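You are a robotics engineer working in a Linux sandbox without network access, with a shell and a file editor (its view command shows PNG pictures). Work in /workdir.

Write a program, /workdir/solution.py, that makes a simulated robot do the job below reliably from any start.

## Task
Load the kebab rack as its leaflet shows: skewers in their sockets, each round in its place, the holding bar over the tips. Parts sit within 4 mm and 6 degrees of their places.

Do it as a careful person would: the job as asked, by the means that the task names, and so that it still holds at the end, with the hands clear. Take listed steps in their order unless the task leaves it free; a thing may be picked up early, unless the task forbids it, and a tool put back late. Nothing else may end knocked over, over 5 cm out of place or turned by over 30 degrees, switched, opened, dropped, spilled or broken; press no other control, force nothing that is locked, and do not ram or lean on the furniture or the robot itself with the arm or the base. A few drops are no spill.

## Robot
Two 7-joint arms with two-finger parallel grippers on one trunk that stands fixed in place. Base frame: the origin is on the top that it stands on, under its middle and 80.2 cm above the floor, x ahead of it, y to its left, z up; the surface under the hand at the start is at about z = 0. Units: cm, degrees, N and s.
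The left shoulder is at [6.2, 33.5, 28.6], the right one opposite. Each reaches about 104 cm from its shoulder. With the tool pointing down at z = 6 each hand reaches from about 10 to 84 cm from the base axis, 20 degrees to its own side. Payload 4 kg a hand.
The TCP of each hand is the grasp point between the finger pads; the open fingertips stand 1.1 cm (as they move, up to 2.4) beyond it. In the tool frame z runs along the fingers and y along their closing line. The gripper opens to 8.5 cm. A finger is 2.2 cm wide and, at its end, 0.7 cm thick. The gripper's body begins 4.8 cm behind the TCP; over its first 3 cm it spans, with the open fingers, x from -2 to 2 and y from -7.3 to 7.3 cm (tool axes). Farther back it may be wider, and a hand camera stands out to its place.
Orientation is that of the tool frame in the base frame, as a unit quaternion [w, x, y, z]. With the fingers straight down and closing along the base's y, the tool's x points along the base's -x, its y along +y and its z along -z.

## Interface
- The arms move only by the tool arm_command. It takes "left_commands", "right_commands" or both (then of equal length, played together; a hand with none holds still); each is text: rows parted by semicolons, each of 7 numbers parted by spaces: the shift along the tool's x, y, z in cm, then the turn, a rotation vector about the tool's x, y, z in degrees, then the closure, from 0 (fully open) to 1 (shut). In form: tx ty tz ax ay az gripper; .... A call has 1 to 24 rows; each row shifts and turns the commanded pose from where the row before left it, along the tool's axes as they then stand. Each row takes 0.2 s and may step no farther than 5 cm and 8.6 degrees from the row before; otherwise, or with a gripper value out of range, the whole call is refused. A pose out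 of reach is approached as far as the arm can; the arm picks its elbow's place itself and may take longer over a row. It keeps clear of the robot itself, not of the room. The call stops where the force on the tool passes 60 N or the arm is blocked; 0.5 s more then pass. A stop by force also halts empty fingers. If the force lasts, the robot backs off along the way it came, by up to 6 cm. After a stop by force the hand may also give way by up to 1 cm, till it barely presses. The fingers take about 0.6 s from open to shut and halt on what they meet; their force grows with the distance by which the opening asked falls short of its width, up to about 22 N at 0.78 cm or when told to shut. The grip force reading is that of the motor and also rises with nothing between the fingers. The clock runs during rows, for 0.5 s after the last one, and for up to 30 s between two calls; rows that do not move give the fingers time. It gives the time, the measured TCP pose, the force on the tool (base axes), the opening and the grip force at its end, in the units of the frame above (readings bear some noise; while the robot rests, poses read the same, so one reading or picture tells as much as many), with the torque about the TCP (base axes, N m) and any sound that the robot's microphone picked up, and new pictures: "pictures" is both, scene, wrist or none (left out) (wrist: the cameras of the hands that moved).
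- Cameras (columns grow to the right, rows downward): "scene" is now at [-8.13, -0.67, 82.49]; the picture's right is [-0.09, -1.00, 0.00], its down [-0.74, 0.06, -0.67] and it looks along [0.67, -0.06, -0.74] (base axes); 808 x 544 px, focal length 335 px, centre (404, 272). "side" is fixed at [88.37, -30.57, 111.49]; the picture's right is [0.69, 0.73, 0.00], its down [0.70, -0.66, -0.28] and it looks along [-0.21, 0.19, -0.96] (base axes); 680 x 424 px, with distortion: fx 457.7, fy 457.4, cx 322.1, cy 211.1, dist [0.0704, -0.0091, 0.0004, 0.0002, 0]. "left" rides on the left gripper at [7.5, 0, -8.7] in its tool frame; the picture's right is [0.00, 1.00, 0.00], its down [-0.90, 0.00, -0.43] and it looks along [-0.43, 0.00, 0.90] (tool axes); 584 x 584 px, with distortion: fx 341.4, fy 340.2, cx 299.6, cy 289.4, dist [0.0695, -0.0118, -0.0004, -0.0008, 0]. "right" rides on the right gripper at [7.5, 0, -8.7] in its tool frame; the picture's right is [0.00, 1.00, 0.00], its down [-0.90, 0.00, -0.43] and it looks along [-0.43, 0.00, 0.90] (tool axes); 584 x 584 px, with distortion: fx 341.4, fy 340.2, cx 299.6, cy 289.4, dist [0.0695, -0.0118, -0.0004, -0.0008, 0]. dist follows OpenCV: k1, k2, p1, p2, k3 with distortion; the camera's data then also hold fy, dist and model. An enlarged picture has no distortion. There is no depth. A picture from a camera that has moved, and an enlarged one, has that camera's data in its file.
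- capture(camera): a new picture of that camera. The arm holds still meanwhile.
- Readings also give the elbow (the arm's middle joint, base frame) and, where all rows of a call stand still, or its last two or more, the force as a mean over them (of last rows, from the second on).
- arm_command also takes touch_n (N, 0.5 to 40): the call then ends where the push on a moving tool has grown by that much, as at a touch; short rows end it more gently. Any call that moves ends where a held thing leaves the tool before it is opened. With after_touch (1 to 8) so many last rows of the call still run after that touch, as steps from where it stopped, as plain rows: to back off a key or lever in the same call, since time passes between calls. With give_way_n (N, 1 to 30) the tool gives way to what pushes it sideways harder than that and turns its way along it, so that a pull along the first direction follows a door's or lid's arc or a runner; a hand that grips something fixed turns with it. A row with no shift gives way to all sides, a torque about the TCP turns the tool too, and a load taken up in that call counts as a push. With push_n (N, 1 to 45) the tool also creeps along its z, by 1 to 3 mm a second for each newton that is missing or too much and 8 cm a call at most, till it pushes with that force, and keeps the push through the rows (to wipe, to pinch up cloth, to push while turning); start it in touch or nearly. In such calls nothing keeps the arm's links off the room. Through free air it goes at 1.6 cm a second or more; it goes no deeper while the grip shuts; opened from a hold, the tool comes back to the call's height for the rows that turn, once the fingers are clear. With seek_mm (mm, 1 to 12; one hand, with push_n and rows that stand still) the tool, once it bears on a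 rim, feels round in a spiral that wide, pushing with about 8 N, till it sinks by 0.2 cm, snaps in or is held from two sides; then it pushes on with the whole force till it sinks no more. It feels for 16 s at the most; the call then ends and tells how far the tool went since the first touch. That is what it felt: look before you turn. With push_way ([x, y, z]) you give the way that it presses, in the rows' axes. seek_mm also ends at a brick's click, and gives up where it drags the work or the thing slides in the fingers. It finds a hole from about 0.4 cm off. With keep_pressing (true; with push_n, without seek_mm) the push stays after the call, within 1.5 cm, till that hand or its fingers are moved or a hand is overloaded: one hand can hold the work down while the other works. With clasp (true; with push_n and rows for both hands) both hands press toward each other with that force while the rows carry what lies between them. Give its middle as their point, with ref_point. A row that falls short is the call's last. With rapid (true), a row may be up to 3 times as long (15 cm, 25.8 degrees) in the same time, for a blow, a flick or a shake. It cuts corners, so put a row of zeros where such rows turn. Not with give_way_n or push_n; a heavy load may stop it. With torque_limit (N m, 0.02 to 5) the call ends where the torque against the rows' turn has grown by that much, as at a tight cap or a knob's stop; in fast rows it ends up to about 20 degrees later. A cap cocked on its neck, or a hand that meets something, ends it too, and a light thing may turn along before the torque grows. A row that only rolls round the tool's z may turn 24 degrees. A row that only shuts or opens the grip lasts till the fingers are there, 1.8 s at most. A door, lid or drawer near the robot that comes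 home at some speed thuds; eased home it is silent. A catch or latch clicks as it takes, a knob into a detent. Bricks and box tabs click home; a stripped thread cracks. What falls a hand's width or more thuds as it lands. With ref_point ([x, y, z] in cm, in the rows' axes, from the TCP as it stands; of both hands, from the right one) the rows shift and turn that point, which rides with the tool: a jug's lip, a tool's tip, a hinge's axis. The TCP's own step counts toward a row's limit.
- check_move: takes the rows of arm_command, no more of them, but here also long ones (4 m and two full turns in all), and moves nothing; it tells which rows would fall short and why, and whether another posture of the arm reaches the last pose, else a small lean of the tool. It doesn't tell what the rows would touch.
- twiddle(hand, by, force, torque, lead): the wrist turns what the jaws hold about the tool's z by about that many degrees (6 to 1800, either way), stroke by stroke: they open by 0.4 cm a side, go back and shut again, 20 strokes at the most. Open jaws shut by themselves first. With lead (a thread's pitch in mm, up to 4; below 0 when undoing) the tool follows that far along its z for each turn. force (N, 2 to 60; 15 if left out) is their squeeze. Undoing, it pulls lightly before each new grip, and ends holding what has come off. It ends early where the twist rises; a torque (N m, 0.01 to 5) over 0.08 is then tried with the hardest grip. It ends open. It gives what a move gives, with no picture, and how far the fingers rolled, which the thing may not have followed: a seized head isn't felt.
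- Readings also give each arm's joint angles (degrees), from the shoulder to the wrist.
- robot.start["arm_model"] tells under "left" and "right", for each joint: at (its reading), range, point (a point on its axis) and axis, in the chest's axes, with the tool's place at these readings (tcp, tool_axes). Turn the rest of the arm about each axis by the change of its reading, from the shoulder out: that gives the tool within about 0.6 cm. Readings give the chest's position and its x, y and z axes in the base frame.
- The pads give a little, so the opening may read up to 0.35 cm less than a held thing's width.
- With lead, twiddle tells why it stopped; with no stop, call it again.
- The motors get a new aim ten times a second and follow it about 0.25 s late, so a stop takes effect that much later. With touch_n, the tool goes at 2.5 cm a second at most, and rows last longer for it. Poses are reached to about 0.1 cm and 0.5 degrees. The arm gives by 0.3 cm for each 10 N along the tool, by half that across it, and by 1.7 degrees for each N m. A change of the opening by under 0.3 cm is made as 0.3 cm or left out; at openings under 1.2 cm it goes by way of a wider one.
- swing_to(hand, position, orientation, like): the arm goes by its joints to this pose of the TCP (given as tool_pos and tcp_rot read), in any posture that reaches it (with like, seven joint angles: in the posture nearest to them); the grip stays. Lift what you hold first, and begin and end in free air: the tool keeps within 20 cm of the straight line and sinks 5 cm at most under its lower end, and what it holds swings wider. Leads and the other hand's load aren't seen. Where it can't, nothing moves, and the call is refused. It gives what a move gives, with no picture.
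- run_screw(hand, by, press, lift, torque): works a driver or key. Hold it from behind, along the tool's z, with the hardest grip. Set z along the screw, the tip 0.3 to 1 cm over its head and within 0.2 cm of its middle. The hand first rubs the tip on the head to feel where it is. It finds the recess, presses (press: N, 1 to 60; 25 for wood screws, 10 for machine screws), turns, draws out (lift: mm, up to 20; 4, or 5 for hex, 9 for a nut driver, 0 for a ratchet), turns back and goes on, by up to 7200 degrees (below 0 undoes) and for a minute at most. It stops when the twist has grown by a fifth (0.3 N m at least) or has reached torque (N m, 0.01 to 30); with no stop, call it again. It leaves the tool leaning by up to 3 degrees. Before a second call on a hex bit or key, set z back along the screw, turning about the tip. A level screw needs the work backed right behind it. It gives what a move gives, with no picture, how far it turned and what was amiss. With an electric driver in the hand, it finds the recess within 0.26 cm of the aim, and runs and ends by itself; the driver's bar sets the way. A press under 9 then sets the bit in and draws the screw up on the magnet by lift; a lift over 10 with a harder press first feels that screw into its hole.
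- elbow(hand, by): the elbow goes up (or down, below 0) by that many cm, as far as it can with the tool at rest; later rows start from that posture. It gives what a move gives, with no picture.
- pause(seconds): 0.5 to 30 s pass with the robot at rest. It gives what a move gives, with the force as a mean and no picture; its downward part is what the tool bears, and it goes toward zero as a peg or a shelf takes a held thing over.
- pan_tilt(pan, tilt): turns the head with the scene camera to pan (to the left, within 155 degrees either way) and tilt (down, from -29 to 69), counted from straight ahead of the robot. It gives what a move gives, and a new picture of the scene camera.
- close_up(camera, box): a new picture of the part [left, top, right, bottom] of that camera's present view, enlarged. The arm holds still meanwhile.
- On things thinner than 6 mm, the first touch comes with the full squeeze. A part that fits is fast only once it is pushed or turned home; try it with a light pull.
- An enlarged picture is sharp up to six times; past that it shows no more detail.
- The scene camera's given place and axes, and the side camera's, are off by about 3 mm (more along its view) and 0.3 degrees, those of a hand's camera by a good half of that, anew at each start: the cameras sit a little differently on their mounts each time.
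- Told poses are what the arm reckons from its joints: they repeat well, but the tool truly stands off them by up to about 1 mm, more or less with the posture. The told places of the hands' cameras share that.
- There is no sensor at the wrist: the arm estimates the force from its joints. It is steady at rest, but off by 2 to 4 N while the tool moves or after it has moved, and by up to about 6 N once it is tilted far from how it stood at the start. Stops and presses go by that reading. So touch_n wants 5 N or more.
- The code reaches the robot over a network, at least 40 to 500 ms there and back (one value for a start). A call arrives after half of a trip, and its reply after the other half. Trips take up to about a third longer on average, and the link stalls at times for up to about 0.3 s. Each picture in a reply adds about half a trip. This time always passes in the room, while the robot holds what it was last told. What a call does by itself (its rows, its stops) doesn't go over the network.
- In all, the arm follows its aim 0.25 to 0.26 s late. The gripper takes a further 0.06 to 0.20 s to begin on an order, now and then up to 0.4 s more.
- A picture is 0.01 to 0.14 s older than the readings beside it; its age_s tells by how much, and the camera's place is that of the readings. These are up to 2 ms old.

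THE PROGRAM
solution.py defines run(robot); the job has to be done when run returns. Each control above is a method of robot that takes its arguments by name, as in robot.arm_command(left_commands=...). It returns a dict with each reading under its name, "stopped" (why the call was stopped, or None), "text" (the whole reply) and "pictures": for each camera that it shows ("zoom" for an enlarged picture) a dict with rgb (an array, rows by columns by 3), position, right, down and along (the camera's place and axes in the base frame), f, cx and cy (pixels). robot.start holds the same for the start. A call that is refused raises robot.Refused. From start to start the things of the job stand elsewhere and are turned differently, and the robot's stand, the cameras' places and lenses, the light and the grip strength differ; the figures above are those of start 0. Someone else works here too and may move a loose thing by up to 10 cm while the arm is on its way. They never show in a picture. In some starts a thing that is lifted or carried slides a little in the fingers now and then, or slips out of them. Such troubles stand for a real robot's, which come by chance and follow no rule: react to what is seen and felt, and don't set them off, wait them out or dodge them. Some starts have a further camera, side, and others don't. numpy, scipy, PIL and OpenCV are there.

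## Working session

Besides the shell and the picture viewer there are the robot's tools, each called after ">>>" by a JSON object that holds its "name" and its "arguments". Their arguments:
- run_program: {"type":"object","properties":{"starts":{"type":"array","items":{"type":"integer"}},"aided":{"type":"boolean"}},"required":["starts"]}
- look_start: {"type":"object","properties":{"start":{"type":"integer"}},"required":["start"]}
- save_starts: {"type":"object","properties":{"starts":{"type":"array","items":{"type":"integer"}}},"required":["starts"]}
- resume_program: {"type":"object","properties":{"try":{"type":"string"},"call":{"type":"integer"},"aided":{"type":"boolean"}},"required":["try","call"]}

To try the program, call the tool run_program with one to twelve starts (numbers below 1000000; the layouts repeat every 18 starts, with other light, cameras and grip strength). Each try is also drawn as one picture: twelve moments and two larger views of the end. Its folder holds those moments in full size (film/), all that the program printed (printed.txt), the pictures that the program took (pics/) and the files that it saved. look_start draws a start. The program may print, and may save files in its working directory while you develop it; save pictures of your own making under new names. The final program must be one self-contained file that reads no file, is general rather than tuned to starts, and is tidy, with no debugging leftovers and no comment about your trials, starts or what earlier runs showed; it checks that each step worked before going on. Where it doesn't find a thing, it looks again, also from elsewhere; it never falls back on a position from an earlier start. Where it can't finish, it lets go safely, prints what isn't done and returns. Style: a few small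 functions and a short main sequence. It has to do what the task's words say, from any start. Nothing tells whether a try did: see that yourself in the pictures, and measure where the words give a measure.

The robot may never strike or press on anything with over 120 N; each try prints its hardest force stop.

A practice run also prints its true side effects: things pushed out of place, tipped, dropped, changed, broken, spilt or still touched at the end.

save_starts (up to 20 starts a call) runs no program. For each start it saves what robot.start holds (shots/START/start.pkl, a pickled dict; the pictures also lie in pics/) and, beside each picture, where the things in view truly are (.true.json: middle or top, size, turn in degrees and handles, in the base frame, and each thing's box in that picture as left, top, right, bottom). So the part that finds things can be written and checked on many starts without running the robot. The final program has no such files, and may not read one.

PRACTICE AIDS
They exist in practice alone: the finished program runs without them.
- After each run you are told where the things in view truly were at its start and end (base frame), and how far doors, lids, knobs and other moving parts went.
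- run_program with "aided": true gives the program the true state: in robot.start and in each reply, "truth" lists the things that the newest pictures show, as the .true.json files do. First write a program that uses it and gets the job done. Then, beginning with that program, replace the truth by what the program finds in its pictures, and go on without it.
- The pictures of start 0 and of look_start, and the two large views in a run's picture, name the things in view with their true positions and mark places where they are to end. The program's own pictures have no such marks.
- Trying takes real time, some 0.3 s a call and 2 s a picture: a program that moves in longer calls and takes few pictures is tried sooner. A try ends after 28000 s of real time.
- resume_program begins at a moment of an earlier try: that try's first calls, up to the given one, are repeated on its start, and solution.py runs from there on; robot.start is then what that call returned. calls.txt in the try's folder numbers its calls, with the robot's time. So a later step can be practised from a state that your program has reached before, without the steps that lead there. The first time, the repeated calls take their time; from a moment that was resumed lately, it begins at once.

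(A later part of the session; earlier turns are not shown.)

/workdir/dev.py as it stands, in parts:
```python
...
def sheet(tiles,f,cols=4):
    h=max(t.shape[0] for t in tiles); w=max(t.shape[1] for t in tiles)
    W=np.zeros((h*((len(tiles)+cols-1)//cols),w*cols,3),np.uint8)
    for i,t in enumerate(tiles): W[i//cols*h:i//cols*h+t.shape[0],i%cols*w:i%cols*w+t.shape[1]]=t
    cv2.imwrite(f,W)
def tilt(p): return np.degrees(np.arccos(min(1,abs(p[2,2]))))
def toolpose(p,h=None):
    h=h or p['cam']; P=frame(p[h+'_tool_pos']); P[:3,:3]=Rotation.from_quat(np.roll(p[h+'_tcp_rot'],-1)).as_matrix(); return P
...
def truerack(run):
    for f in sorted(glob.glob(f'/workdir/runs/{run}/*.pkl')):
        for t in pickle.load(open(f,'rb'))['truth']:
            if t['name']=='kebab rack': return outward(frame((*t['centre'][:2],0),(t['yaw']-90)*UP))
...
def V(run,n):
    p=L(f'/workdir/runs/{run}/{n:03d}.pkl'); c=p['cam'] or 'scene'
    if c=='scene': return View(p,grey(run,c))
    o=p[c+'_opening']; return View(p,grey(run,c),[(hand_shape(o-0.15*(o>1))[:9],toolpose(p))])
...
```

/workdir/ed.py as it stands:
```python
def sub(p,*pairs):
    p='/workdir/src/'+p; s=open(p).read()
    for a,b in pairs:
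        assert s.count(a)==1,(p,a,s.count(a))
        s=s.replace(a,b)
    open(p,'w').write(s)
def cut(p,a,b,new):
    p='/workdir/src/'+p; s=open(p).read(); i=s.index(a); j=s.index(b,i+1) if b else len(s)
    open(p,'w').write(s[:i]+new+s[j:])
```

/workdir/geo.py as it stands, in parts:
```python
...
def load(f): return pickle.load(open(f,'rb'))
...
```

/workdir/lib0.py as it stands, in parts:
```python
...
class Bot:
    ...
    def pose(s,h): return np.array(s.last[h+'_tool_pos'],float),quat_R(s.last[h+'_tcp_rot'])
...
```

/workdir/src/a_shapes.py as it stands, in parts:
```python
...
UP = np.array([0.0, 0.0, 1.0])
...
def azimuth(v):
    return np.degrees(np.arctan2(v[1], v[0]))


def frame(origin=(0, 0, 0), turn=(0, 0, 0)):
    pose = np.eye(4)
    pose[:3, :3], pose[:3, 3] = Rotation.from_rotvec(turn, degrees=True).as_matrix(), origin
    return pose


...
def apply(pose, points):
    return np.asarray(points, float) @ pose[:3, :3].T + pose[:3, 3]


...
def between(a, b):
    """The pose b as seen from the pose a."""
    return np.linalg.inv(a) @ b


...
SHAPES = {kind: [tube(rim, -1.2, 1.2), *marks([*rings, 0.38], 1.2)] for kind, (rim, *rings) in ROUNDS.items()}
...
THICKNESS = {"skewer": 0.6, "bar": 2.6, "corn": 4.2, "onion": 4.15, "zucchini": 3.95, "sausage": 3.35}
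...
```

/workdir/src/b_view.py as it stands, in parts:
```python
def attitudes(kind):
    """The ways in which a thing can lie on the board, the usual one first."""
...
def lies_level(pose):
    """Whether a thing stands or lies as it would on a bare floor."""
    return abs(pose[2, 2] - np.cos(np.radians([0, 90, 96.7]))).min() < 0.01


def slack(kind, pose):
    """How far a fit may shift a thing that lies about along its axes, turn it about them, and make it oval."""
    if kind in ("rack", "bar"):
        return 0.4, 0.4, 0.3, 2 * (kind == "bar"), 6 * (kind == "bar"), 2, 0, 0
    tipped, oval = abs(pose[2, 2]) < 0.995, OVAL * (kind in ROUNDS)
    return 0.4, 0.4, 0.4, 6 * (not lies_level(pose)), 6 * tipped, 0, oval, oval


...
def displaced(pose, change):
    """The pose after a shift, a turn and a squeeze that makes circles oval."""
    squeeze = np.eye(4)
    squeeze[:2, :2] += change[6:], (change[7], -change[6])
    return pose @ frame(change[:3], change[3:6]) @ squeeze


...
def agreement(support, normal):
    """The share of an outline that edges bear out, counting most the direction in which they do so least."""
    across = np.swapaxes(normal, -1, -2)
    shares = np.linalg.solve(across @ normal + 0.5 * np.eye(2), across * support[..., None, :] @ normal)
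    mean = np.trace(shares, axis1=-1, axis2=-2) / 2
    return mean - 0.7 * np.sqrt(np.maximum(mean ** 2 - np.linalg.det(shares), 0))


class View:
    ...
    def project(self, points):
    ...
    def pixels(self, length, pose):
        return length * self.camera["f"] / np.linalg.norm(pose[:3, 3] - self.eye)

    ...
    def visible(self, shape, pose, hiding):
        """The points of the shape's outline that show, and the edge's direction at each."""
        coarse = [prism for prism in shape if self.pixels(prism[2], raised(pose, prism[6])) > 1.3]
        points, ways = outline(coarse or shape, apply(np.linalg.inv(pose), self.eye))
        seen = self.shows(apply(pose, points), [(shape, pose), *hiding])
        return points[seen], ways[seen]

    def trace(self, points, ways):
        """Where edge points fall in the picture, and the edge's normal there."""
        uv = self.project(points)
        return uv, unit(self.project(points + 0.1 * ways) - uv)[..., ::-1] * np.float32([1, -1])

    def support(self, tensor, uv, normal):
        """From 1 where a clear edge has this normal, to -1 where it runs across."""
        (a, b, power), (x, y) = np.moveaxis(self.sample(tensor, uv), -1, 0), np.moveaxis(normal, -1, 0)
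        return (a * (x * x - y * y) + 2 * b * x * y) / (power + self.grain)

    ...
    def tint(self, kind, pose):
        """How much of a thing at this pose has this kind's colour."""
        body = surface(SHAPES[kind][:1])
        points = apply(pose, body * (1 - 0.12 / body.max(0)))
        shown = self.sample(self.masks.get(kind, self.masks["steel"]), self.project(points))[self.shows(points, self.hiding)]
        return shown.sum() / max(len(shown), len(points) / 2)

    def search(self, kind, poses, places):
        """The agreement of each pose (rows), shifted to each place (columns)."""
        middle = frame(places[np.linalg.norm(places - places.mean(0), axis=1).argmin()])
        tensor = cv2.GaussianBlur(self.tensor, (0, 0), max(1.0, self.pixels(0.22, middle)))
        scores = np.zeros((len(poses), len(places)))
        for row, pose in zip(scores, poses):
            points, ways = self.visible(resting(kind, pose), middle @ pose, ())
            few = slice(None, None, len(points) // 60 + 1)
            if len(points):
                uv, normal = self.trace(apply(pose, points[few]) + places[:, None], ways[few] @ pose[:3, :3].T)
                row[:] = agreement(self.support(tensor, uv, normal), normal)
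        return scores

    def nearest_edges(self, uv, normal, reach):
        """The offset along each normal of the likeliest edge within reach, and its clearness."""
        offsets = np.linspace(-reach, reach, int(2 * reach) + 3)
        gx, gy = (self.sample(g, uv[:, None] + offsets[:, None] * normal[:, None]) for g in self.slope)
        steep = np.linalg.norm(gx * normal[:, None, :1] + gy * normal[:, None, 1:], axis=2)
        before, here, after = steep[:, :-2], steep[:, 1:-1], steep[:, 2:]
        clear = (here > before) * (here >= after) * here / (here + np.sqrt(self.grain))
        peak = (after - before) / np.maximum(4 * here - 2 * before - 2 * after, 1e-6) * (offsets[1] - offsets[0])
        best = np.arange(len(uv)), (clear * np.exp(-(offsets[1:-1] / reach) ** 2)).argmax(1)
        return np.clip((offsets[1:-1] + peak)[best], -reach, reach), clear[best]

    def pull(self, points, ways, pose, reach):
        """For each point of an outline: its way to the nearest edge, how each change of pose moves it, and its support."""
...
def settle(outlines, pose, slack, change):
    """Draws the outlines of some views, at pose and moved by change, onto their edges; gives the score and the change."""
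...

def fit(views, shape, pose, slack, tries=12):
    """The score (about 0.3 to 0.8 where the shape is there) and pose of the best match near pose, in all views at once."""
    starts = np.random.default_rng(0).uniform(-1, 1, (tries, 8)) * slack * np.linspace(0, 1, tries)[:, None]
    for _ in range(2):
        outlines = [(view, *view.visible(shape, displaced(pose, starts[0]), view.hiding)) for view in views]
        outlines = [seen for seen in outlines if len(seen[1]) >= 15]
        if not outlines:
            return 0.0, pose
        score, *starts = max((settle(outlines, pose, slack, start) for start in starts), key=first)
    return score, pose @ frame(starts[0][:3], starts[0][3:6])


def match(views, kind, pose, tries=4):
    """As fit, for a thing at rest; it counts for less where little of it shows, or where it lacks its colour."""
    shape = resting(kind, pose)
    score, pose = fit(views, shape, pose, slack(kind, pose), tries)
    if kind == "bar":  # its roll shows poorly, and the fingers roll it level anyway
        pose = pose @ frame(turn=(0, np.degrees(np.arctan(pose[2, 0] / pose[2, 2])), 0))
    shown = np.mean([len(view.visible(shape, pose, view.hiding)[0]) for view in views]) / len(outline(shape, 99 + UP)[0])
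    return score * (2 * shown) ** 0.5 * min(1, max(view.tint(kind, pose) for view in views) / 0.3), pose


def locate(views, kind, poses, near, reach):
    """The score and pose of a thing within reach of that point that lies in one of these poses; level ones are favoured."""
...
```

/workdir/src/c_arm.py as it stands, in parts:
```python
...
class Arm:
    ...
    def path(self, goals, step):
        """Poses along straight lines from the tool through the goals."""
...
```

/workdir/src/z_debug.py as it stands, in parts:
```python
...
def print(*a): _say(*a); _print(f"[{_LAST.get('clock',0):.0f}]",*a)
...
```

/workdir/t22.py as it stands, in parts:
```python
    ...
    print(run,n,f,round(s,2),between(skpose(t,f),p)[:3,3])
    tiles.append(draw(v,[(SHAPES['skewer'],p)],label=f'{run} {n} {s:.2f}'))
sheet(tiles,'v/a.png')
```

View /workdir/v/show.png

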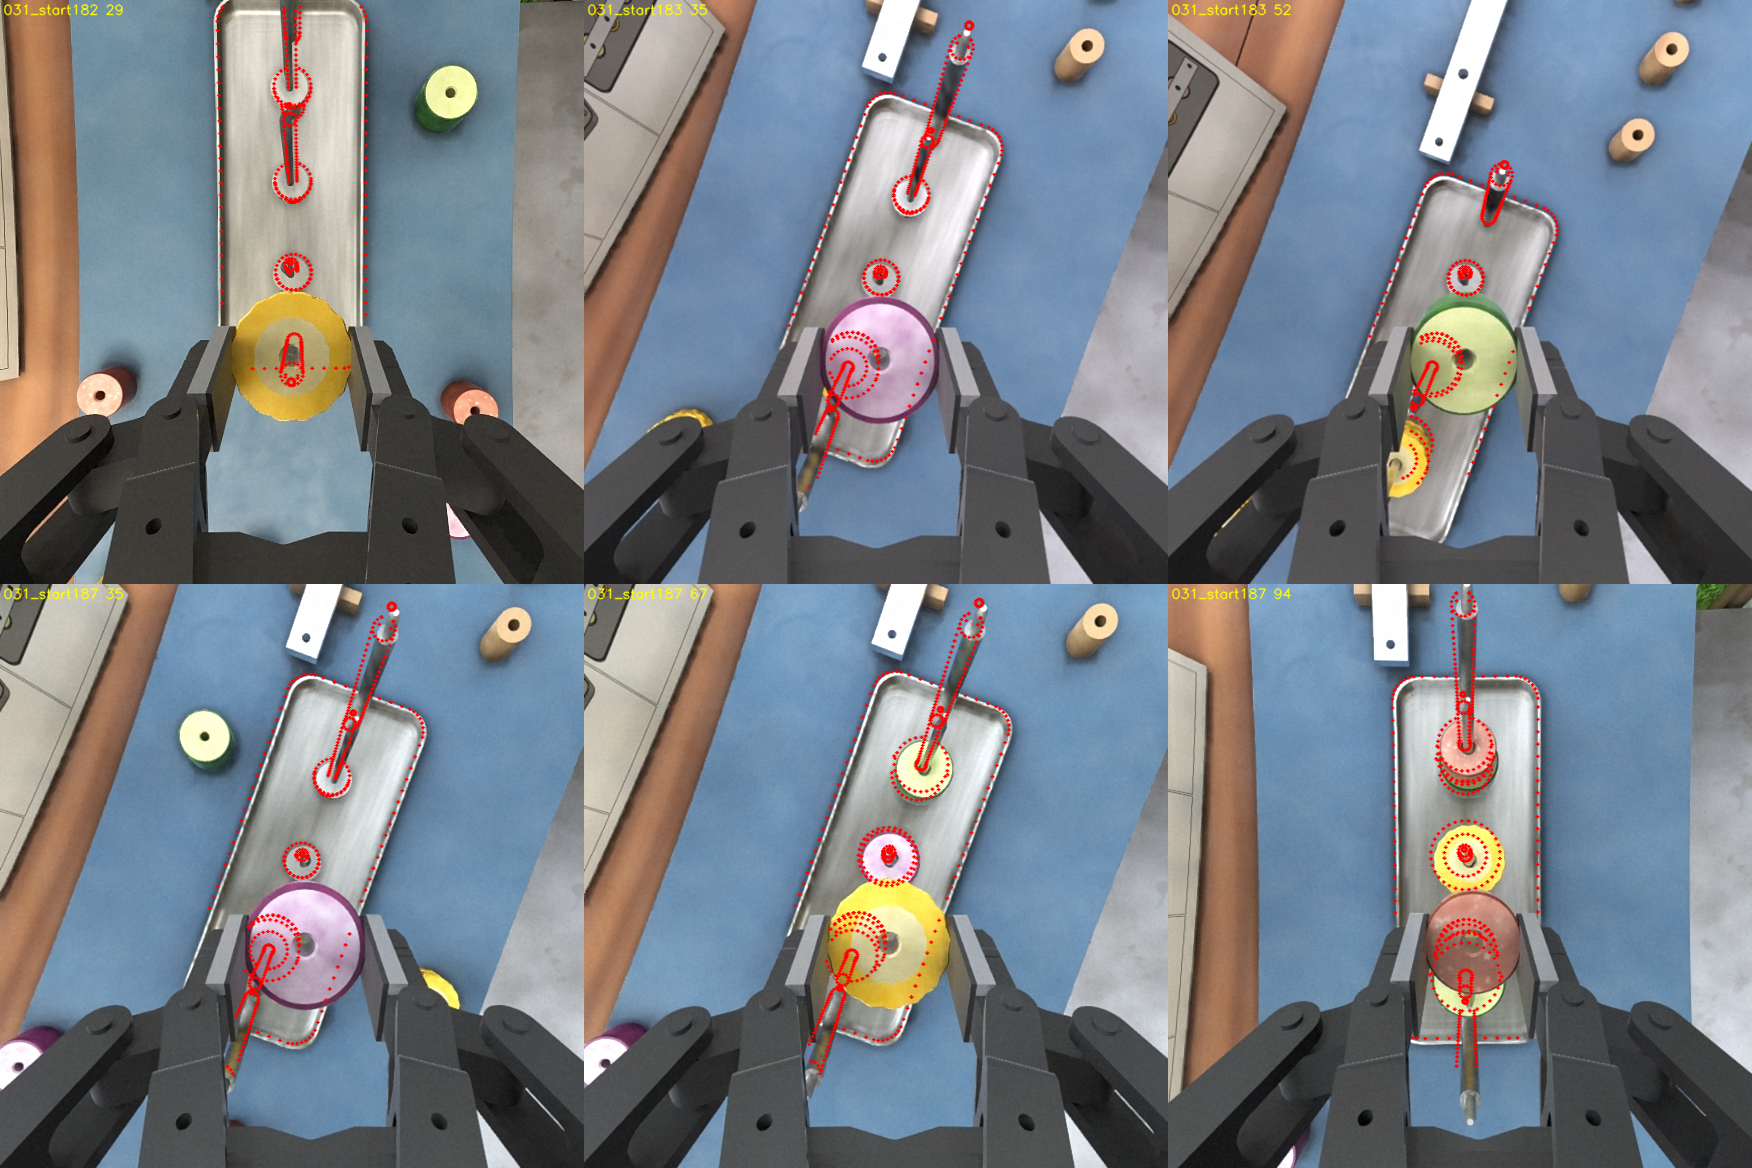

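```bash
cd /workdir && cat > t32.py <<'EOF'
from dev import *
import re
def held(v):
    p=v.camera; T=toolpose(p)
    for t in p['truth']:
        k=next((k for k in THICKNESS if k in t['name']),None)
        if k and abs(p[p['cam']+'_opening']-THICKNESS[k])<0.5 and t['centre'][2]>11 and np.linalg.norm(t['centre']-T[:3,3])<8: return k,t
def prior(run,n):
    f=[f for f in sorted(glob.glob(f'runs/{run}/plan*.st')) if int(f[-6:-3])<n][-1]; return pickle.load(open(f,'rb'))[0]
if __name__=='__main__':
  T=[]
  for run,n in (('031_start182',29),('031_start183',35),('031_start183',52),('031_start187',35),('031_start187',67),('031_start187',94)):
    v=V(run,n); rack=truerack(run); st=prior(run,n); sh=st['loaded']; k,t=held(v); v.hiding.append((SHAPES[k],frame(t['centre'])))
    for name,p0 in (('prior',st['rack']),('true',rack)):
        s,p=fit([v],sh,p0,slack('rack',p0)); e=between(rack,p); e0=between(rack,p0)
        print(run,n,name,e0[:3,3],round(azimuth(e0[:3,0]),1),'->',round(s,2),e[:3,3],round(azimuth(e[:3,0]),1))
    pts,ways=v.visible(sh,p,v.hiding); off,clear,_,sup,nor=v.pull(pts,ways,p,2.5)
    im=cv2.resize(v.camera['rgb'][:,:,::-1],None,fx=2,fy=2,interpolation=cv2.INTER_CUBIC); uv=v.project(apply(p,pts))*2-.5
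    for q,s_,c in zip(uv,sup,clear): cv2.circle(im,tuple(int(x) for x in q),2,(0,255,0) if s_*c>0.3 else (0,0,255) if s_*c<-0.1 else (255,0,0),-1)
    T.append(im[:760,360:940])
  sheet(T[:3]+T[3:],'v/show.png',3)
EOF
OMP_NUM_THREADS=1 python t32.py
```

```text
031_start182 29 prior [ 0.03  0.3  -0.47] -0.3 -> 0.21 [-0.22  0.   -0.2 ] 0.2
031_start182 29 true [0. 0. 0.] 0.0 -> 0.46 [-0.21 -0.17  0.18] 0.1
031_start183 35 prior [0.01 0.25 0.13] 0.1 -> 0.06 [-0.01  0.44  0.3 ] -0.1
031_start183 35 true [0. 0. 0.] 0.0 -> 0.32 [ 0.01 -0.36  0.16] -0.1
031_start183 52 prior [-0.01  0.32  0.16] 0.1 -> 0.06 [-0.01  0.23  0.29] 0.0
031_start183 52 true [0. 0. 0.] 0.0 -> 0.16 [-0.02 -0.14  0.47] 0.0
031_start187 35 prior [-0.12  0.1   0.15] -0.0 -> 0.1 [-0.06 -0.04  0.57] -0.1
031_start187 35 true [0. 0. 0.] 0.0 -> 0.36 [ 0.24 -0.23  0.29] -0.1
031_start187 67 prior [-0.25 -0.03  0.12] -0.2 -> 0.13 [ 0.14 -0.12  0.01] 0.2
031_start187 67 true [0. 0. 0.] 0.0 -> 0.26 [ 0.24 -0.21  0.34] -0.1
031_start187 94 prior [ 0.07  0.1  -0.36] -0.3 -> 0.15 [ 0.22  0.17 -0.42] 0.0
031_start187 94 true [0. 0. 0.] 0.0 -> 0.28 [ 0.21 -0.34  0.25] -0.0
```

View /workdir/v/show.png

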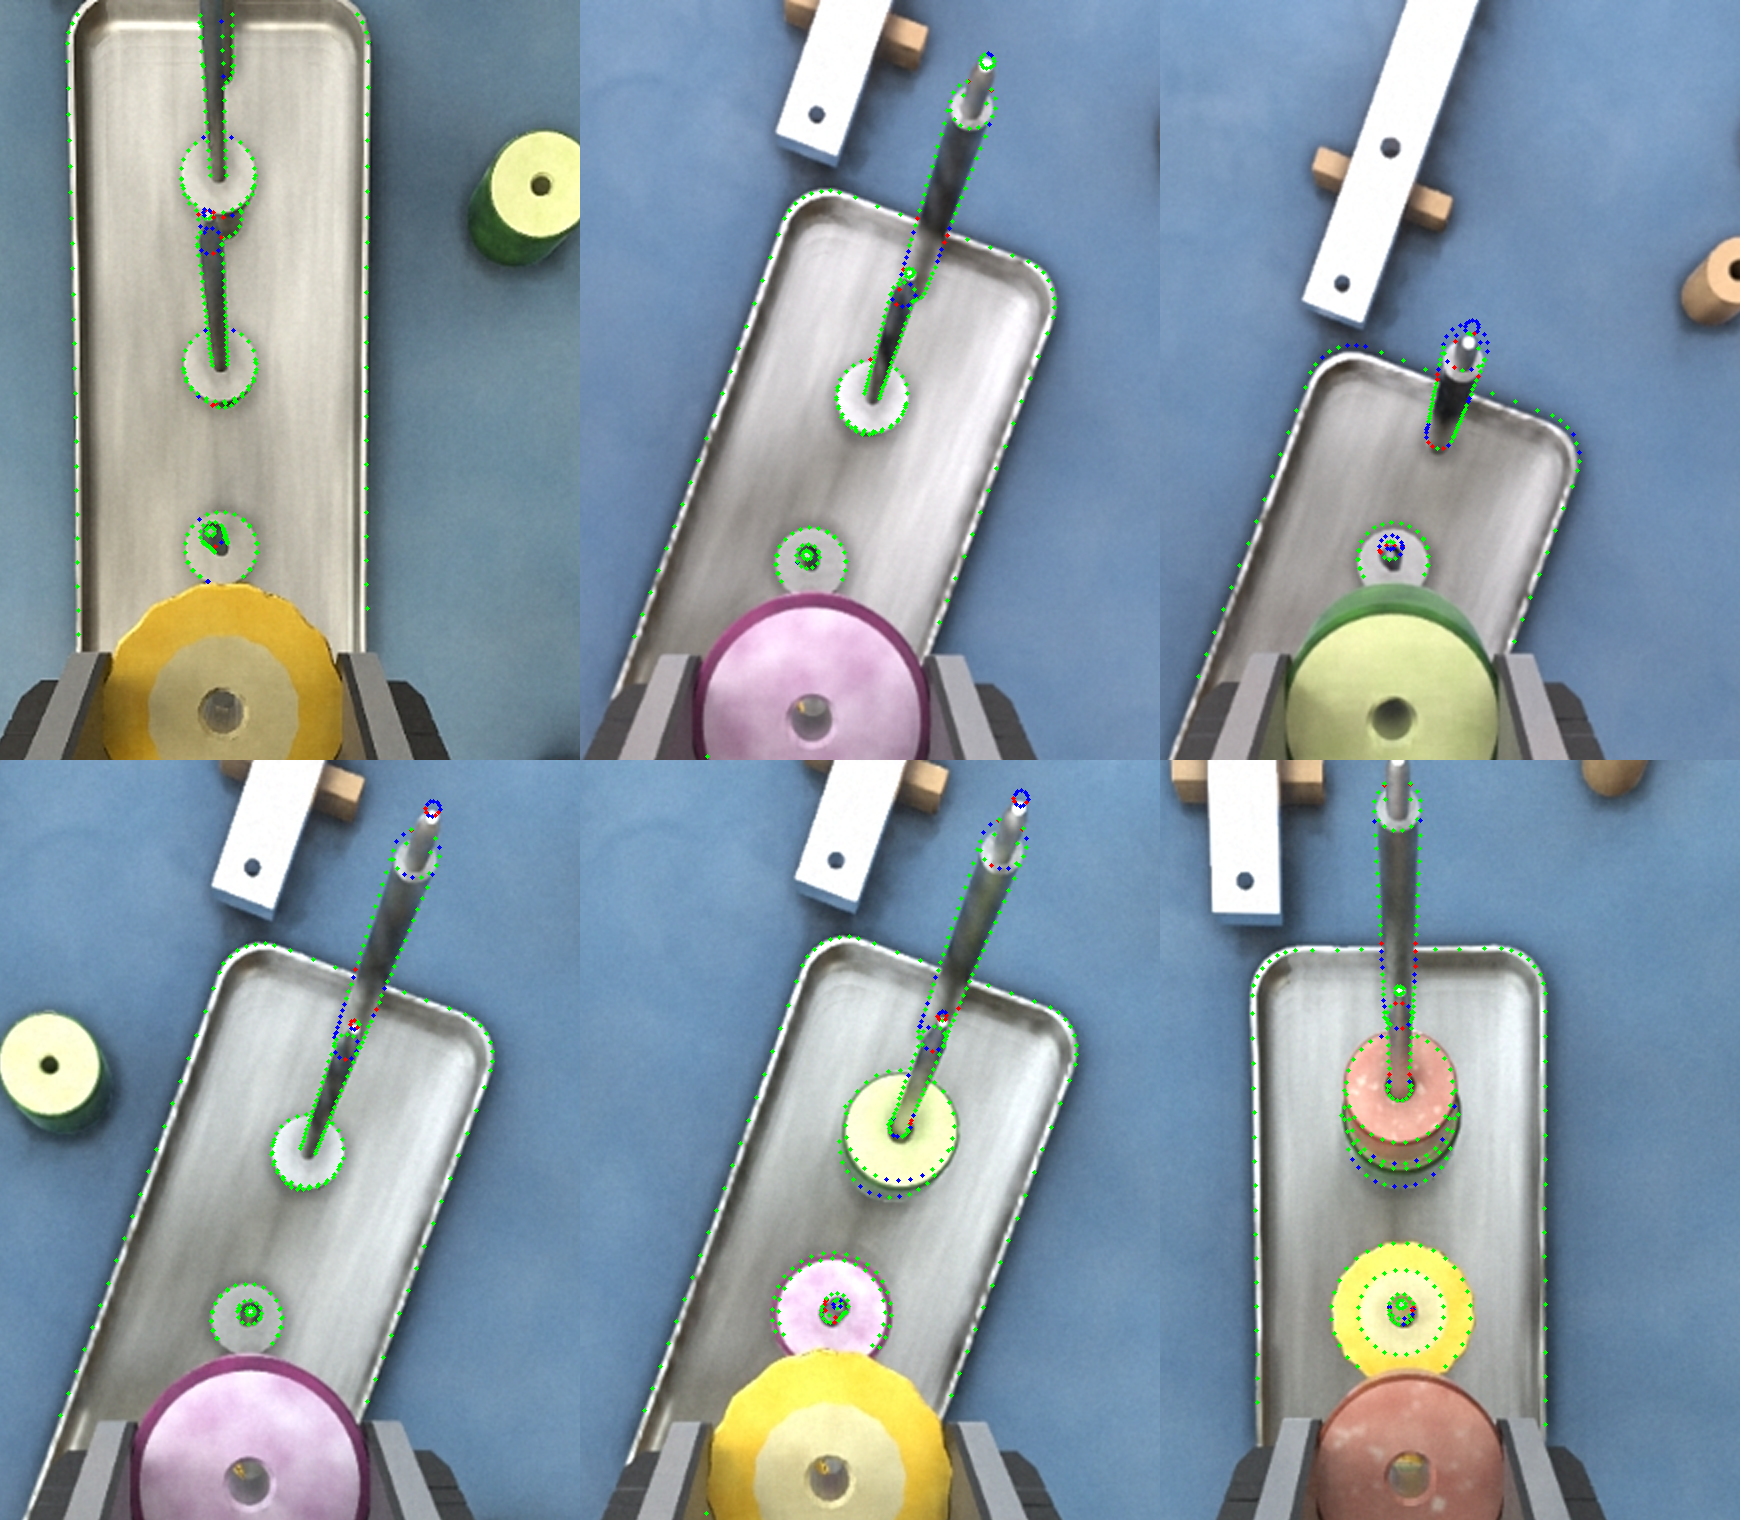

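```bash
cd /workdir && cat > t33.py <<'EOF'
"""rack fit at the hover: cases and references"""
from t32 import *
import sys
def cases():
    out=[]
    for run in sorted(glob.glob('runs/031_*')+glob.glob('runs/025_*')):
        run=run[5:]; seen=set()
        for l in open(f'runs/{run}/log.txt'):
            m=re.search(r'fit #(\d+) rack (\S+) moved',l)
            if m and int(m[1])>9:
                n=int(m[1]); p=pickle.load(open(f'runs/{run}/{n:03d}.pkl','rb')); q=pickle.load(open(f'runs/{run}/{n-1:03d}.pkl','rb'))
                if p['cam'] in('left','right') and 'dist' not in p and 'dist' in q: out.append((run,n-1,float(m[2])))
    return out
def setup(run,n):
    v=V(run,n); st=prior(run,n); h=held(v)
    if not h or st['rack'] is None: return None
    k,t=h; v.hiding.append((SHAPES[k],frame(np.array(t['centre'])-4.2*UP*(k=='skewer'))))
    return v,st['loaded'],st['rack'],truerack(run)
if __name__=='__main__':
    C=cases(); print(len(C)); R=[]
    for run,n,s0 in C[int(sys.argv[1])::2]:
        a=setup(run,n)
        if not a: continue
        v,sh,p0,rack=a; t=time.time(); s1,p1=fit([v],sh,p0,slack('rack',p0)); t=time.time()-t
        s2,p2=fit([v],sh,rack,slack('rack',p0),tries=60)
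        R.append((run,n,s0,s1,p1,s2,p2))
    pickle.dump(R,open(f'/tmp/rackref{sys.argv[1]}.pkl','wb'))
    print('t',t,'n',len(R),'off>0.15:',sum(np.linalg.norm((r[4]-r[6])[:3,3])>0.2 and r[5]>r[3]+0.03 for r in R),'scores',np.percentile([r[3] for r in R],(0,5,25,50)),np.percentile([r[5] for r in R],(0,5,25,50)))
EOF
export OMP_NUM_THREADS=1; (timeout 570 python t33.py 0 & timeout 570 python t33.py 1; wait)
```

```text
206
t 0.39558959007263184 n 103 off>0.15: 3 scores [0.15 0.23 0.3  0.33] [0.21 0.26 0.3  0.34]
206
t 0.43193721771240234 n 103 off>0.15: 8 scores [0.06 0.16 0.29 0.33] [0.23 0.24 0.3  0.34]
```

```bash
cd /workdir && cat > t34.py <<'EOF'
from t33 import *
import dev
def rank(outlines,pose,changes,blur):
    turns=Rotation.from_rotvec(changes[:,3:6],degrees=True).as_matrix().transpose(0,2,1); S=[];N=[]
    for view,points,ways in outlines:
        few=slice(None,None,len(points)//150+1)
        uv,normal=view.trace(apply(pose,points[few]@turns+changes[:,None,:3]),ways[few]@turns@pose[:3,:3].T)
        S.append(view.support(cv2.GaussianBlur(view.tensor,(0,0),max(1,view.pixels(blur,pose))),uv,normal)); N.append(normal)
    return agreement(np.concatenate(S,1),np.concatenate(N,1))
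def fit2(views,shape,pose,slack,tries=12,N=1000,wide=1.5,blur=0.1):
    outlines=[(view,*view.visible(shape,pose,view.hiding)) for view in views]
    ch=np.random.default_rng(0).uniform(-wide,wide,(N,8))*slack
    starts=np.vstack([np.zeros(8),ch[rank(outlines,pose,ch,blur).argsort()[::-1][:tries-1]]]) if N>tries else np.vstack([np.zeros(8),ch])
    for i in range(2):
        if i: outlines=[(view,*view.visible(shape,displaced(pose,starts[0]),view.hiding)) for view in views]
        score,*starts=max((settle(outlines,pose,slack,start) for start in starts),key=first)
    return score,pose@frame(starts[0][:3],starts[0][3:6])
if __name__=='__main__':
    R=pickle.load(open(f'/tmp/rackref{sys.argv[1]}.pkl','rb'))
    R=[r for i,r in enumerate(R) if r[5]>r[3]+0.02 or i%6==0]; cfg=[dict(N=12,wide=1),dict(N=60,tries=60,wide=1.3),dict(blur=0.05),dict(blur=0.1),dict(blur=0.2),dict(blur=0.1,N=3000),dict(blur=0.1,tries=6)]
    out=[]; rng=np.random.default_rng(1); T=np.zeros(len(cfg))
    for run,n,s0,s1,p1,s2,p2 in R:
        v,sh,p0,rack=setup(run,n)
        for p in (p0,p2@frame(rng.normal(0,0.3,3),(0,0,rng.normal(0,0.7)))):
            row=[]
            for j,c in enumerate(cfg):
                t=time.time(); s,q=fit2([v],sh,p,slack('rack',p),**c); T[j]+=time.time()-t; row.append(np.linalg.norm((q-p2)[:3,3])>0.2 and s<s2-0.05)
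            out.append(row)
    print(len(out),np.sum(out,0),T/len(out))
EOF
export OMP_NUM_THREADS=1; (timeout 570 python t34.py 0 & timeout 570 python t34.py 1; wait)
```

```text
52 [4 2 1 1 1 1 1] [0.26 0.74 0.28 0.28 0.28 0.34 0.22]
58 [8 1 1 1 0 0 0] [0.25 0.72 0.27 0.26 0.27 0.33 0.21]
```

```bash
cd /workdir && cp -r src src_031 && cat > /tmp/e3.py <<'EOF'
import sys; sys.path.insert(0,'/workdir')
from ed import *
cut('b_view.py','    def search(','    def nearest_edges(','''    def rate(self, shape, pose, moves, blur):
        """How well edges, blurred by so many cm, bear out the shape at this pose after each move (a stack of poses)."""
        points, ways = self.visible(shape, pose, ())
        few, poses = slice(None, None, len(points) // 70 + 1), np.swapaxes(pose @ moves, 1, 2)
        uv, normal = self.trace(points[few] @ poses[:, :3, :3] + poses[:, 3:, :3], ways[few] @ poses[:, :3, :3])
        return agreement(self.support(blur, uv, normal), normal)

@@KEEP@@
''') if 0 else None
sub('b_view.py',('''def fit(views, shape, pose, slack, tries=12):
    """The score (about 0.3 to 0.8 where the shape is there) and pose of the best match near pose, in all views at once."""
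    starts = np.random.default_rng(0).uniform(-1, 1, (tries, 8)) * slack * np.linspace(0, 1, tries)[:, None]
    for _ in range(2):
        outlines = [(view, *view.visible(shape, displaced(pose, starts[0]), view.hiding)) for view in views]
        outlines = [seen for seen in outlines if len(seen[1]) >= 15]
        if not outlines:
            return 0.0, pose
        score,''','''def likeliest(outlines, pose, slack, tries):
    """Of many random changes within about the slack, the few after which the outlines agree best with the edges."""
    changes, traces = np.random.default_rng(0).uniform(-1.5, 1.5, (200 * tries, 8)) * slack, []
    turns = Rotation.from_rotvec(-changes[:, 3:6], degrees=True).as_matrix()
    for view, points, ways in outlines:
        few = slice(None, None, len(points) // 100 + 1)
        uv, normal = view.trace(apply(pose, points[few] @ turns + changes[:, None, :3]), ways[few] @ turns @ pose[:3, :3].T)
        traces.append((view.support(view.blurred(0.13, pose), uv, normal), normal))
    return list(changes[agreement(*map(np.hstack, zip(*traces))).argsort()[-tries:]])


def fit(views, shape, pose, slack, tries=10):
    """The score (about 0.3 to 0.8 where the shape is there) and pose of the best match near pose, in all views at once."""
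    starts = [np.zeros(8)]
    for rough in (True, False):
        outlines = [(view, *view.visible(shape, displaced(pose, starts[0]), view.hiding)) for view in views]
        outlines = [seen for seen in outlines if len(seen[1]) >= 15]
        if not outlines:
            return 0.0, pose
        starts += likeliest(outlines, pose, slack, tries) if rough else []
        score,'''),
('''        tensor = cv2.GaussianBlur(self.tensor, (0, 0), max(1.0, self.pixels(0.22, middle)))
        scores = np.zeros((len(poses), len(places)))
''','''        tensor, scores = self.blurred(0.22, middle), np.zeros((len(poses), len(places)))
'''),
('''    def support(self, tensor''','''    def blurred(self, length, pose):
        return cv2.GaussianBlur(self.tensor, (0, 0), max(1.0, self.pixels(length, pose)))

    def support(self, tensor'''),
('def match(views, kind, pose, tries=4):','def match(views, kind, pose):'),
('slack(kind, pose), tries)','slack(kind, pose), tries=3)'))
EOF
python /tmp/e3.py && cat > t35.py <<'EOF'
"""review of rounds: level vs tipped"""
from t32 import *
import sys,dev
C=[]
for run in sorted(glob.glob('runs/031_*')+glob.glob('runs/025_*')):
    run=run[5:]
    for l in open(f'runs/{run}/log.txt'):
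        m=re.search(r'locate #(\d+) \d+s (corn|onion|zucchini|sausage) (\S+) \[([^\]]*)\] tilt (\d+) err \[([^\]]*)\] truetilt (\d+)',l)
        if m: C.append((run,int(m[1]),m[2],float(m[3]),np.array(m[4].split(),float)-np.array(m[6].split(),float),int(m[5]),int(m[7])))
C=[c for i,c in enumerate(C) if c[5]>1 or c[3]<0.36 or i%8==0]
for run,n,kind,s0,c,t0,tt in C[int(sys.argv[1])::2]:
    views=[V(run,n),V(run,n-1)]; rack=truerack(run); st=prior(run,n)
    for v in views: v.hiding.append((st['loaded'],rack))
    A=attitudes(kind); near=c+(0.7,-0.4,0); t=time.time()
    s1,p1=locate(views,kind,[p for p in A if lies_level(p)],near,3); s2,p2=locate(views,kind,[A[0]]+[p for p in A if not lies_level(p)],near,3)
    print(run[4:],n,kind[:3],f'was {s0:.2f} t{t0} true t{tt} | level {s1:.2f} t{tilt(p1):.0f}',(p1[:3,3]-c).round(1),f'| any {s2:.2f} t{tilt(p2):.0f}',(p2[:3,3]-c).round(1),f'tint {max(v.tint(kind,p1) for v in views):.2f} {time.time()-t:.0f}s',flush=True)
EOF
export OMP_NUM_THREADS=1; (timeout 570 python t35.py 0 >/tmp/a & timeout 570 python t35.py 1 >/tmp/b; wait); sort /tmp/a /tmp/b | sed 's/start//; s/  */ /g'
```

```text
160 27 cor was 0.49 t0 true t0 | level 0.50 t0 [-0. 0. 0.3] | any 0.50 t0 [-0. 0. 0.3] tint 1.00 3s
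160 75 oni was 0.40 t29 true t23 | level 0.33 t0 [-0. -0.6 0.1] | any 0.37 t22 [ 0.1 -0.3 0.3] tint 0.85 3s
161 45 sau was 0.40 t10 true t0 | level 0.39 t0 [-0.1 0.1 0. ] | any 0.40 t10 [-0.3 0.1 -0.1] tint 0.96 2s
161 51 cor was 0.35 t0 true t0 | level 0.35 t0 [-0.1 0. -0.1] | any 0.35 t0 [-0.1 0. -0.1] tint 1.00 3s
161 69 sau was 0.47 t0 true t0 | level 0.48 t0 [-0.2 0.1 0.1] | any 0.48 t0 [-0.2 0.1 0.1] tint 0.99 2s
161 75 oni was 0.34 t0 true t0 | level 0.32 t0 [-0.1 -0.1 -0.2] | any 0.32 t2 [-0.2 0. 0.2] tint 0.76 2s
162 33 oni was 0.30 t1 true t0 | level 0.31 t0 [-0.1 0. 0.2] | any 0.39 t5 [-0.2 0. 0.3] tint 0.99 2s
162 63 zuc was 0.41 t20 true t23 | level 0.28 t0 [-0.1 -0.3 0. ] | any 0.41 t16 [-0.1 0. 0.1] tint 0.85 2s
162 69 sau was 0.42 t9 true t0 | level 0.40 t0 [0. 0. 0.1] | any 0.41 t9 [ 0.1 -0.1 0.1] tint 1.00 2s
162 75 oni was 0.31 t0 true t0 | level 0.25 t0 [ 0.1 -0. -0.4] | any 0.25 t8 [-0.1 0.1 0.1] tint 0.96 2s
163 57 sau was 0.50 t0 true t0 | level 0.50 t0 [-0.1 0.1 0. ] | any 0.50 t0 [-0.1 0.1 0. ] tint 1.00 1s
163 69 sau was 0.46 t22 true t27 | level 0.31 t0 [-0. -0.6 -0.2] | any 0.45 t22 [ 0.1 -0.2 -0. ] tint 1.00 1s
164 51 cor was 0.46 t0 true t0 | level 0.46 t0 [-0.4 -0. 0.4] | any 0.46 t0 [-0.4 -0. 0.4] tint 1.00 2s
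164 75 oni was 0.36 t30 true t21 | level 0.29 t0 [ 0.4 -0.7 0.1] | any 0.33 t21 [ 0.4 -0.3 0.4] tint 0.41 2s
164 77 oni was 0.40 t22 true t21 | level 0.31 t0 [ 0.1 -0.7 0.1] | any 0.39 t22 [ 0.1 -0.3 0.3] tint 0.48 2s
164 79 oni was 0.38 t19 true t21 | level 0.28 t0 [ 0.4 -0.7 0.1] | any 0.35 t21 [ 0.4 -0.3 0.3] tint 0.31 3s
165 33 oni was 0.51 t0 true t0 | level 0.51 t0 [-0.1 -0.1 0.3] | any 0.51 t0 [-0.1 -0.1 0.3] tint 0.94 2s
165 45 sau was 0.48 t9 true t0 | level 0.48 t0 [-0.1 -0.1 0.2] | any 0.48 t0 [-0.1 -0.1 0.2] tint 1.00 2s
166 27 cor was 0.53 t0 true t0 | level 0.53 t0 [-0.1 -0. 0.5] | any 0.53 t0 [-0.1 -0. 0.5] tint 1.00 2s
166 73 zuc was 0.57 t0 true t0 | level 0.58 t0 [-0. 0.2 -0.2] | any 0.58 t0 [-0. 0.2 -0.2] tint 1.00 2s
167 45 sau was 0.46 t0 true t0 | level 0.46 t0 [0. 0.1 0. ] | any 0.46 t0 [0. 0.1 0. ] tint 1.00 2s
167 75 oni was 0.34 t23 true t0 | level 0.38 t0 [0.2 0.1 0.1] | any 0.38 t0 [0.2 0.1 0.1] tint 0.76 3s
167 77 oni was 0.38 t7 true t0 | level 0.37 t0 [ 0.1 -0.1 -0. ] | any 0.37 t0 [ 0.1 -0.1 -0. ] tint 0.67 2s
173 27 cor was 0.58 t0 true t0 | level 0.57 t0 [ 0. -0. 0.1] | any 0.57 t0 [ 0. -0. 0.1] tint 1.00 3s
173 39 zuc was 0.48 t8 true t0 | level 0.41 t0 [0.1 0. 0.8] | any 0.42 t8 [0.2 0. 0.7] tint 1.00 2s
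173 69 sau was 0.45 t9 true t0 | level 0.44 t0 [0. 0. 0.2] | any 0.45 t9 [0.1 0.2 0.1] tint 1.00 2s
173 75 oni was 0.36 t0 true t0 | level 0.37 t0 [0.1 0. 0.2] | any 0.37 t0 [0.1 0. 0.2] tint 0.65 2s
175 33 oni was 0.34 t0 true t0 | level 0.33 t0 [-0.2 -0.2 0.1] | any 0.33 t0 [-0.2 -0.2 0.1] tint 1.00 3s
175 68 zuc was 0.55 t0 true t0 | level 0.55 t0 [-0.1 0. 0.3] | any 0.55 t0 [-0.1 0. 0.3] tint 1.00 1s
175 80 oni was 0.32 t0 true t0 | level 0.32 t0 [-0.2 -0.2 0.1] | any 0.32 t0 [-0.2 -0.2 0.1] tint 0.95 2s
176 33 oni was 0.31 t0 true t0 | level 0.31 t0 [-0.1 -0.1 0.3] | any 0.33 t11 [-0. 0.1 0.5] tint 0.92 2s
176 39 zuc was 0.43 t15 true t0 | level 0.43 t0 [-0.2 0. 0.4] | any 0.43 t15 [ 0. -0.2 0.3] tint 1.00 2s
176 41 zuc was 0.42 t13 true t0 | level 0.28 t0 [-0.2 -0. 0.2] | any 0.38 t7 [-0.3 -0. 0.9] tint 1.00 2s
176 52 sau was 0.47 t0 true t0 | level 0.47 t0 [-0.2 0.1 0.5] | any 0.47 t0 [-0.2 0.1 0.5] tint 1.00 2s
176 70 zuc was 0.40 t10 true t0 | level 0.39 t0 [-0.1 0.1 0.4] | any 0.39 t0 [-0.1 0.1 0.4] tint 0.64 2s
176 82 oni was 0.34 t0 true t0 | level 0.34 t0 [-0.2 0. 0.7] | any 0.34 t0 [-0.2 0. 0.7] tint 0.66 3s
182 38 oni was 0.50 t0 true t0 | level 0.50 t0 [-0.3 0. 0.2] | any 0.50 t0 [-0.3 0. 0.2] tint 0.83 2s
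182 80 oni was 0.42 t21 true t21 | level 0.34 t0 [ 0.3 -0.4 0. ] | any 0.41 t21 [ 0.4 -0. 0.2] tint 0.40 3s
183 27 cor was 0.51 t0 true t0 | level 0.50 t0 [-0. -0.2 0.1] | any 0.50 t0 [-0. -0.2 0.1] tint 1.00 2s
183 48 zuc was 0.50 t12 true t0 | level 0.48 t0 [-0.1 0.2 0.1] | any 0.48 t0 [-0.1 0.2 0.1] tint 1.00 2s
183 65 sau was 0.48 t8 true t0 | level 0.46 t0 [0. 0. 0.3] | any 0.47 t8 [0.1 0.2 0.3] tint 1.00 2s
183 76 cor was 0.49 t0 true t0 | level 0.49 t0 [-0.1 -0.1 0.2] | any 0.49 t0 [-0.1 -0.1 0.2] tint 1.00 2s
183 88 zuc was 0.53 t8 true t0 | level 0.50 t0 [-0.2 -0.1 0.2] | any 0.53 t8 [-0.2 -0.3 0.1] tint 1.00 2s
183 93 zuc was 0.47 t6 true t0 | level 0.44 t0 [-0.2 -0.3 0.2] | any 0.44 t0 [-0.2 -0.3 0.2] tint 1.00 2s
186 105 oni was 0.26 t12 true t0 | level 0.25 t0 [-0. -0.1 0. ] | any 0.25 t0 [-0. -0.1 0. ] tint 0.69 2s
186 27 cor was 0.31 t0 true t0 | level 0.32 t0 [-0.1 -0.1 0.4] | any 0.32 t0 [-0.1 -0.1 0.4] tint 1.00 2s
186 33 oni was 0.27 t0 true t0 | level 0.26 t0 [-0.1 -0.1 -0.3] | any 0.27 t18 [-0.3 0.2 -0.2] tint 0.49 3s
186 47 oni was 0.31 t0 true t0 | level 0.31 t0 [-0. -0.1 0. ] | any 0.31 t0 [-0. -0.1 0. ] tint 0.61 2s
186 67 cor was 0.30 t26 true t22 | level 0.14 t0 [ 0.1 -0.8 -0.2] | any 0.31 t22 [ 0.1 -0.4 0. ] tint 0.21 3s
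186 85 sau was 0.46 t9 true t0 | level 0.46 t0 [ 0.2 -0.2 0.1] | any 0.47 t7 [ 0.2 -0.1 0.1] tint 1.00 2s
186 91 oni was 0.27 t0 true t0 | level 0.27 t0 [-0. -0.1 -0. ] | any 0.27 t0 [-0. -0.1 -0. ] tint 0.67 3s
187 48 zuc was 0.56 t13 true t0 | level 0.49 t0 [-0.2 -0.2 0.3] | any 0.49 t0 [-0.2 -0.2 0.3] tint 0.96 2s
187 65 cor was 0.51 t0 true t0 | level 0.51 t0 [-0.3 -0.1 0.2] | any 0.51 t0 [-0.3 -0.1 0.2] tint 1.00 2s
188 103 sau was 0.49 t90 true t90 | level 0.49 t90 [ 0. -0.1 0.1] | any 0.14 t37 [ 0. 0. -0.1] tint 1.00 1s
188 109 sau was 0.45 t90 true t90 | level 0.44 t90 [ 0.1 0.1 -0. ] | any 0.13 t28 [-0. -0. 0.2] tint 0.99 2s
188 113 sau was 0.44 t90 true t90 | level 0.45 t90 [ 0.1 0.1 -0.1] | any 0.15 t0 [-0.1 0.1 -0. ] tint 0.99 1s
188 117 sau was 0.38 t90 true t90 | level 0.39 t90 [ 0.1 0.1 -0.1] | any 0.16 t66 [0.3 0.2 0. ] tint 0.99 2s
188 121 sau was 0.40 t90 true t90 | level 0.40 t90 [ 0.1 0.1 -0.1] | any 0.16 t61 [ 0.3 0.2 -0.1] tint 0.99 1s
188 66 zuc was 0.51 t0 true t0 | level 0.51 t0 [ 0.1 0. -0. ] | any 0.51 t0 [ 0.1 0. -0. ] tint 1.00 2s
188 79 sau was 0.51 t90 true t90 | level 0.51 t90 [-0.1 0.1 0.3] | any 0.16 t70 [-0.2 0.2 0.3] tint 1.00 1s
188 83 sau was 0.41 t90 true t90 | level 0.42 t90 [0.1 0.1 0.1] | any 0.16 t20 [ 0.1 -0.2 0.3] tint 1.00 2s
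```

```bash
cd /workdir && cat > t36.py <<'EOF'
from t32 import *
def sup(v,shape,p,size=400,label=''):
    pts,ways=v.visible(shape,p,v.hiding); off,clear,_,su,nor=v.pull(pts,ways,p,2.5); uv=v.project(apply(p,pts))
    c=(uv.min(0)+uv.max(0))/2; h=(uv.max(0)-uv.min(0)).max()/2*1.3; s=size/2/h
    im=cv2.warpAffine(v.camera['rgb'][:,:,::-1],np.array([[s,0,-(c[0]-h-.5)*s-.5],[0,s,-(c[1]-h-.5)*s-.5]]),(size,size),flags=cv2.INTER_CUBIC)
    w=su*clear/(1+(off/(2.5/3))**2)**2
    for q,x in zip((uv-c+h)*s-.5,w): cv2.circle(im,tuple(int(x) for x in q),2,(0,255,0) if x>0.3 else (0,0,255) if x<-0.1 else (255,0,0),-1)
    cv2.putText(im,label,(3,14),0,0.5,(0,255,255),1,cv2.LINE_AA); return im
if __name__=='__main__':
  T=[]
  for run,n,kind in (('031_start186',91,'onion'),('031_start186',33,'onion'),('025_start162',75,'onion'),('031_start176',33,'onion'),('031_start175',80,'onion'),('031_start186',27,'corn')):
    views=[V(run,n),V(run,n-1)]; l=[l for l in open(f'runs/{run}/log.txt') if f'locate #{n} ' in l][0]; c=np.array(re.search(r'\[([^\]|]*)\] tilt',l)[1].split(),float); c[2]=2.2
    s,p=fit(views,SHAPES[kind],frame(c),slack(kind,frame(c)))
    T+=[sup(v,SHAPES[kind],p,label=f'{run} {n} {s:.2f}') for v in views]
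  sheet(T,'v/show.png',4)
EOF
OMP_NUM_THREADS=1 python t36.py
```

```text
(no output)
```

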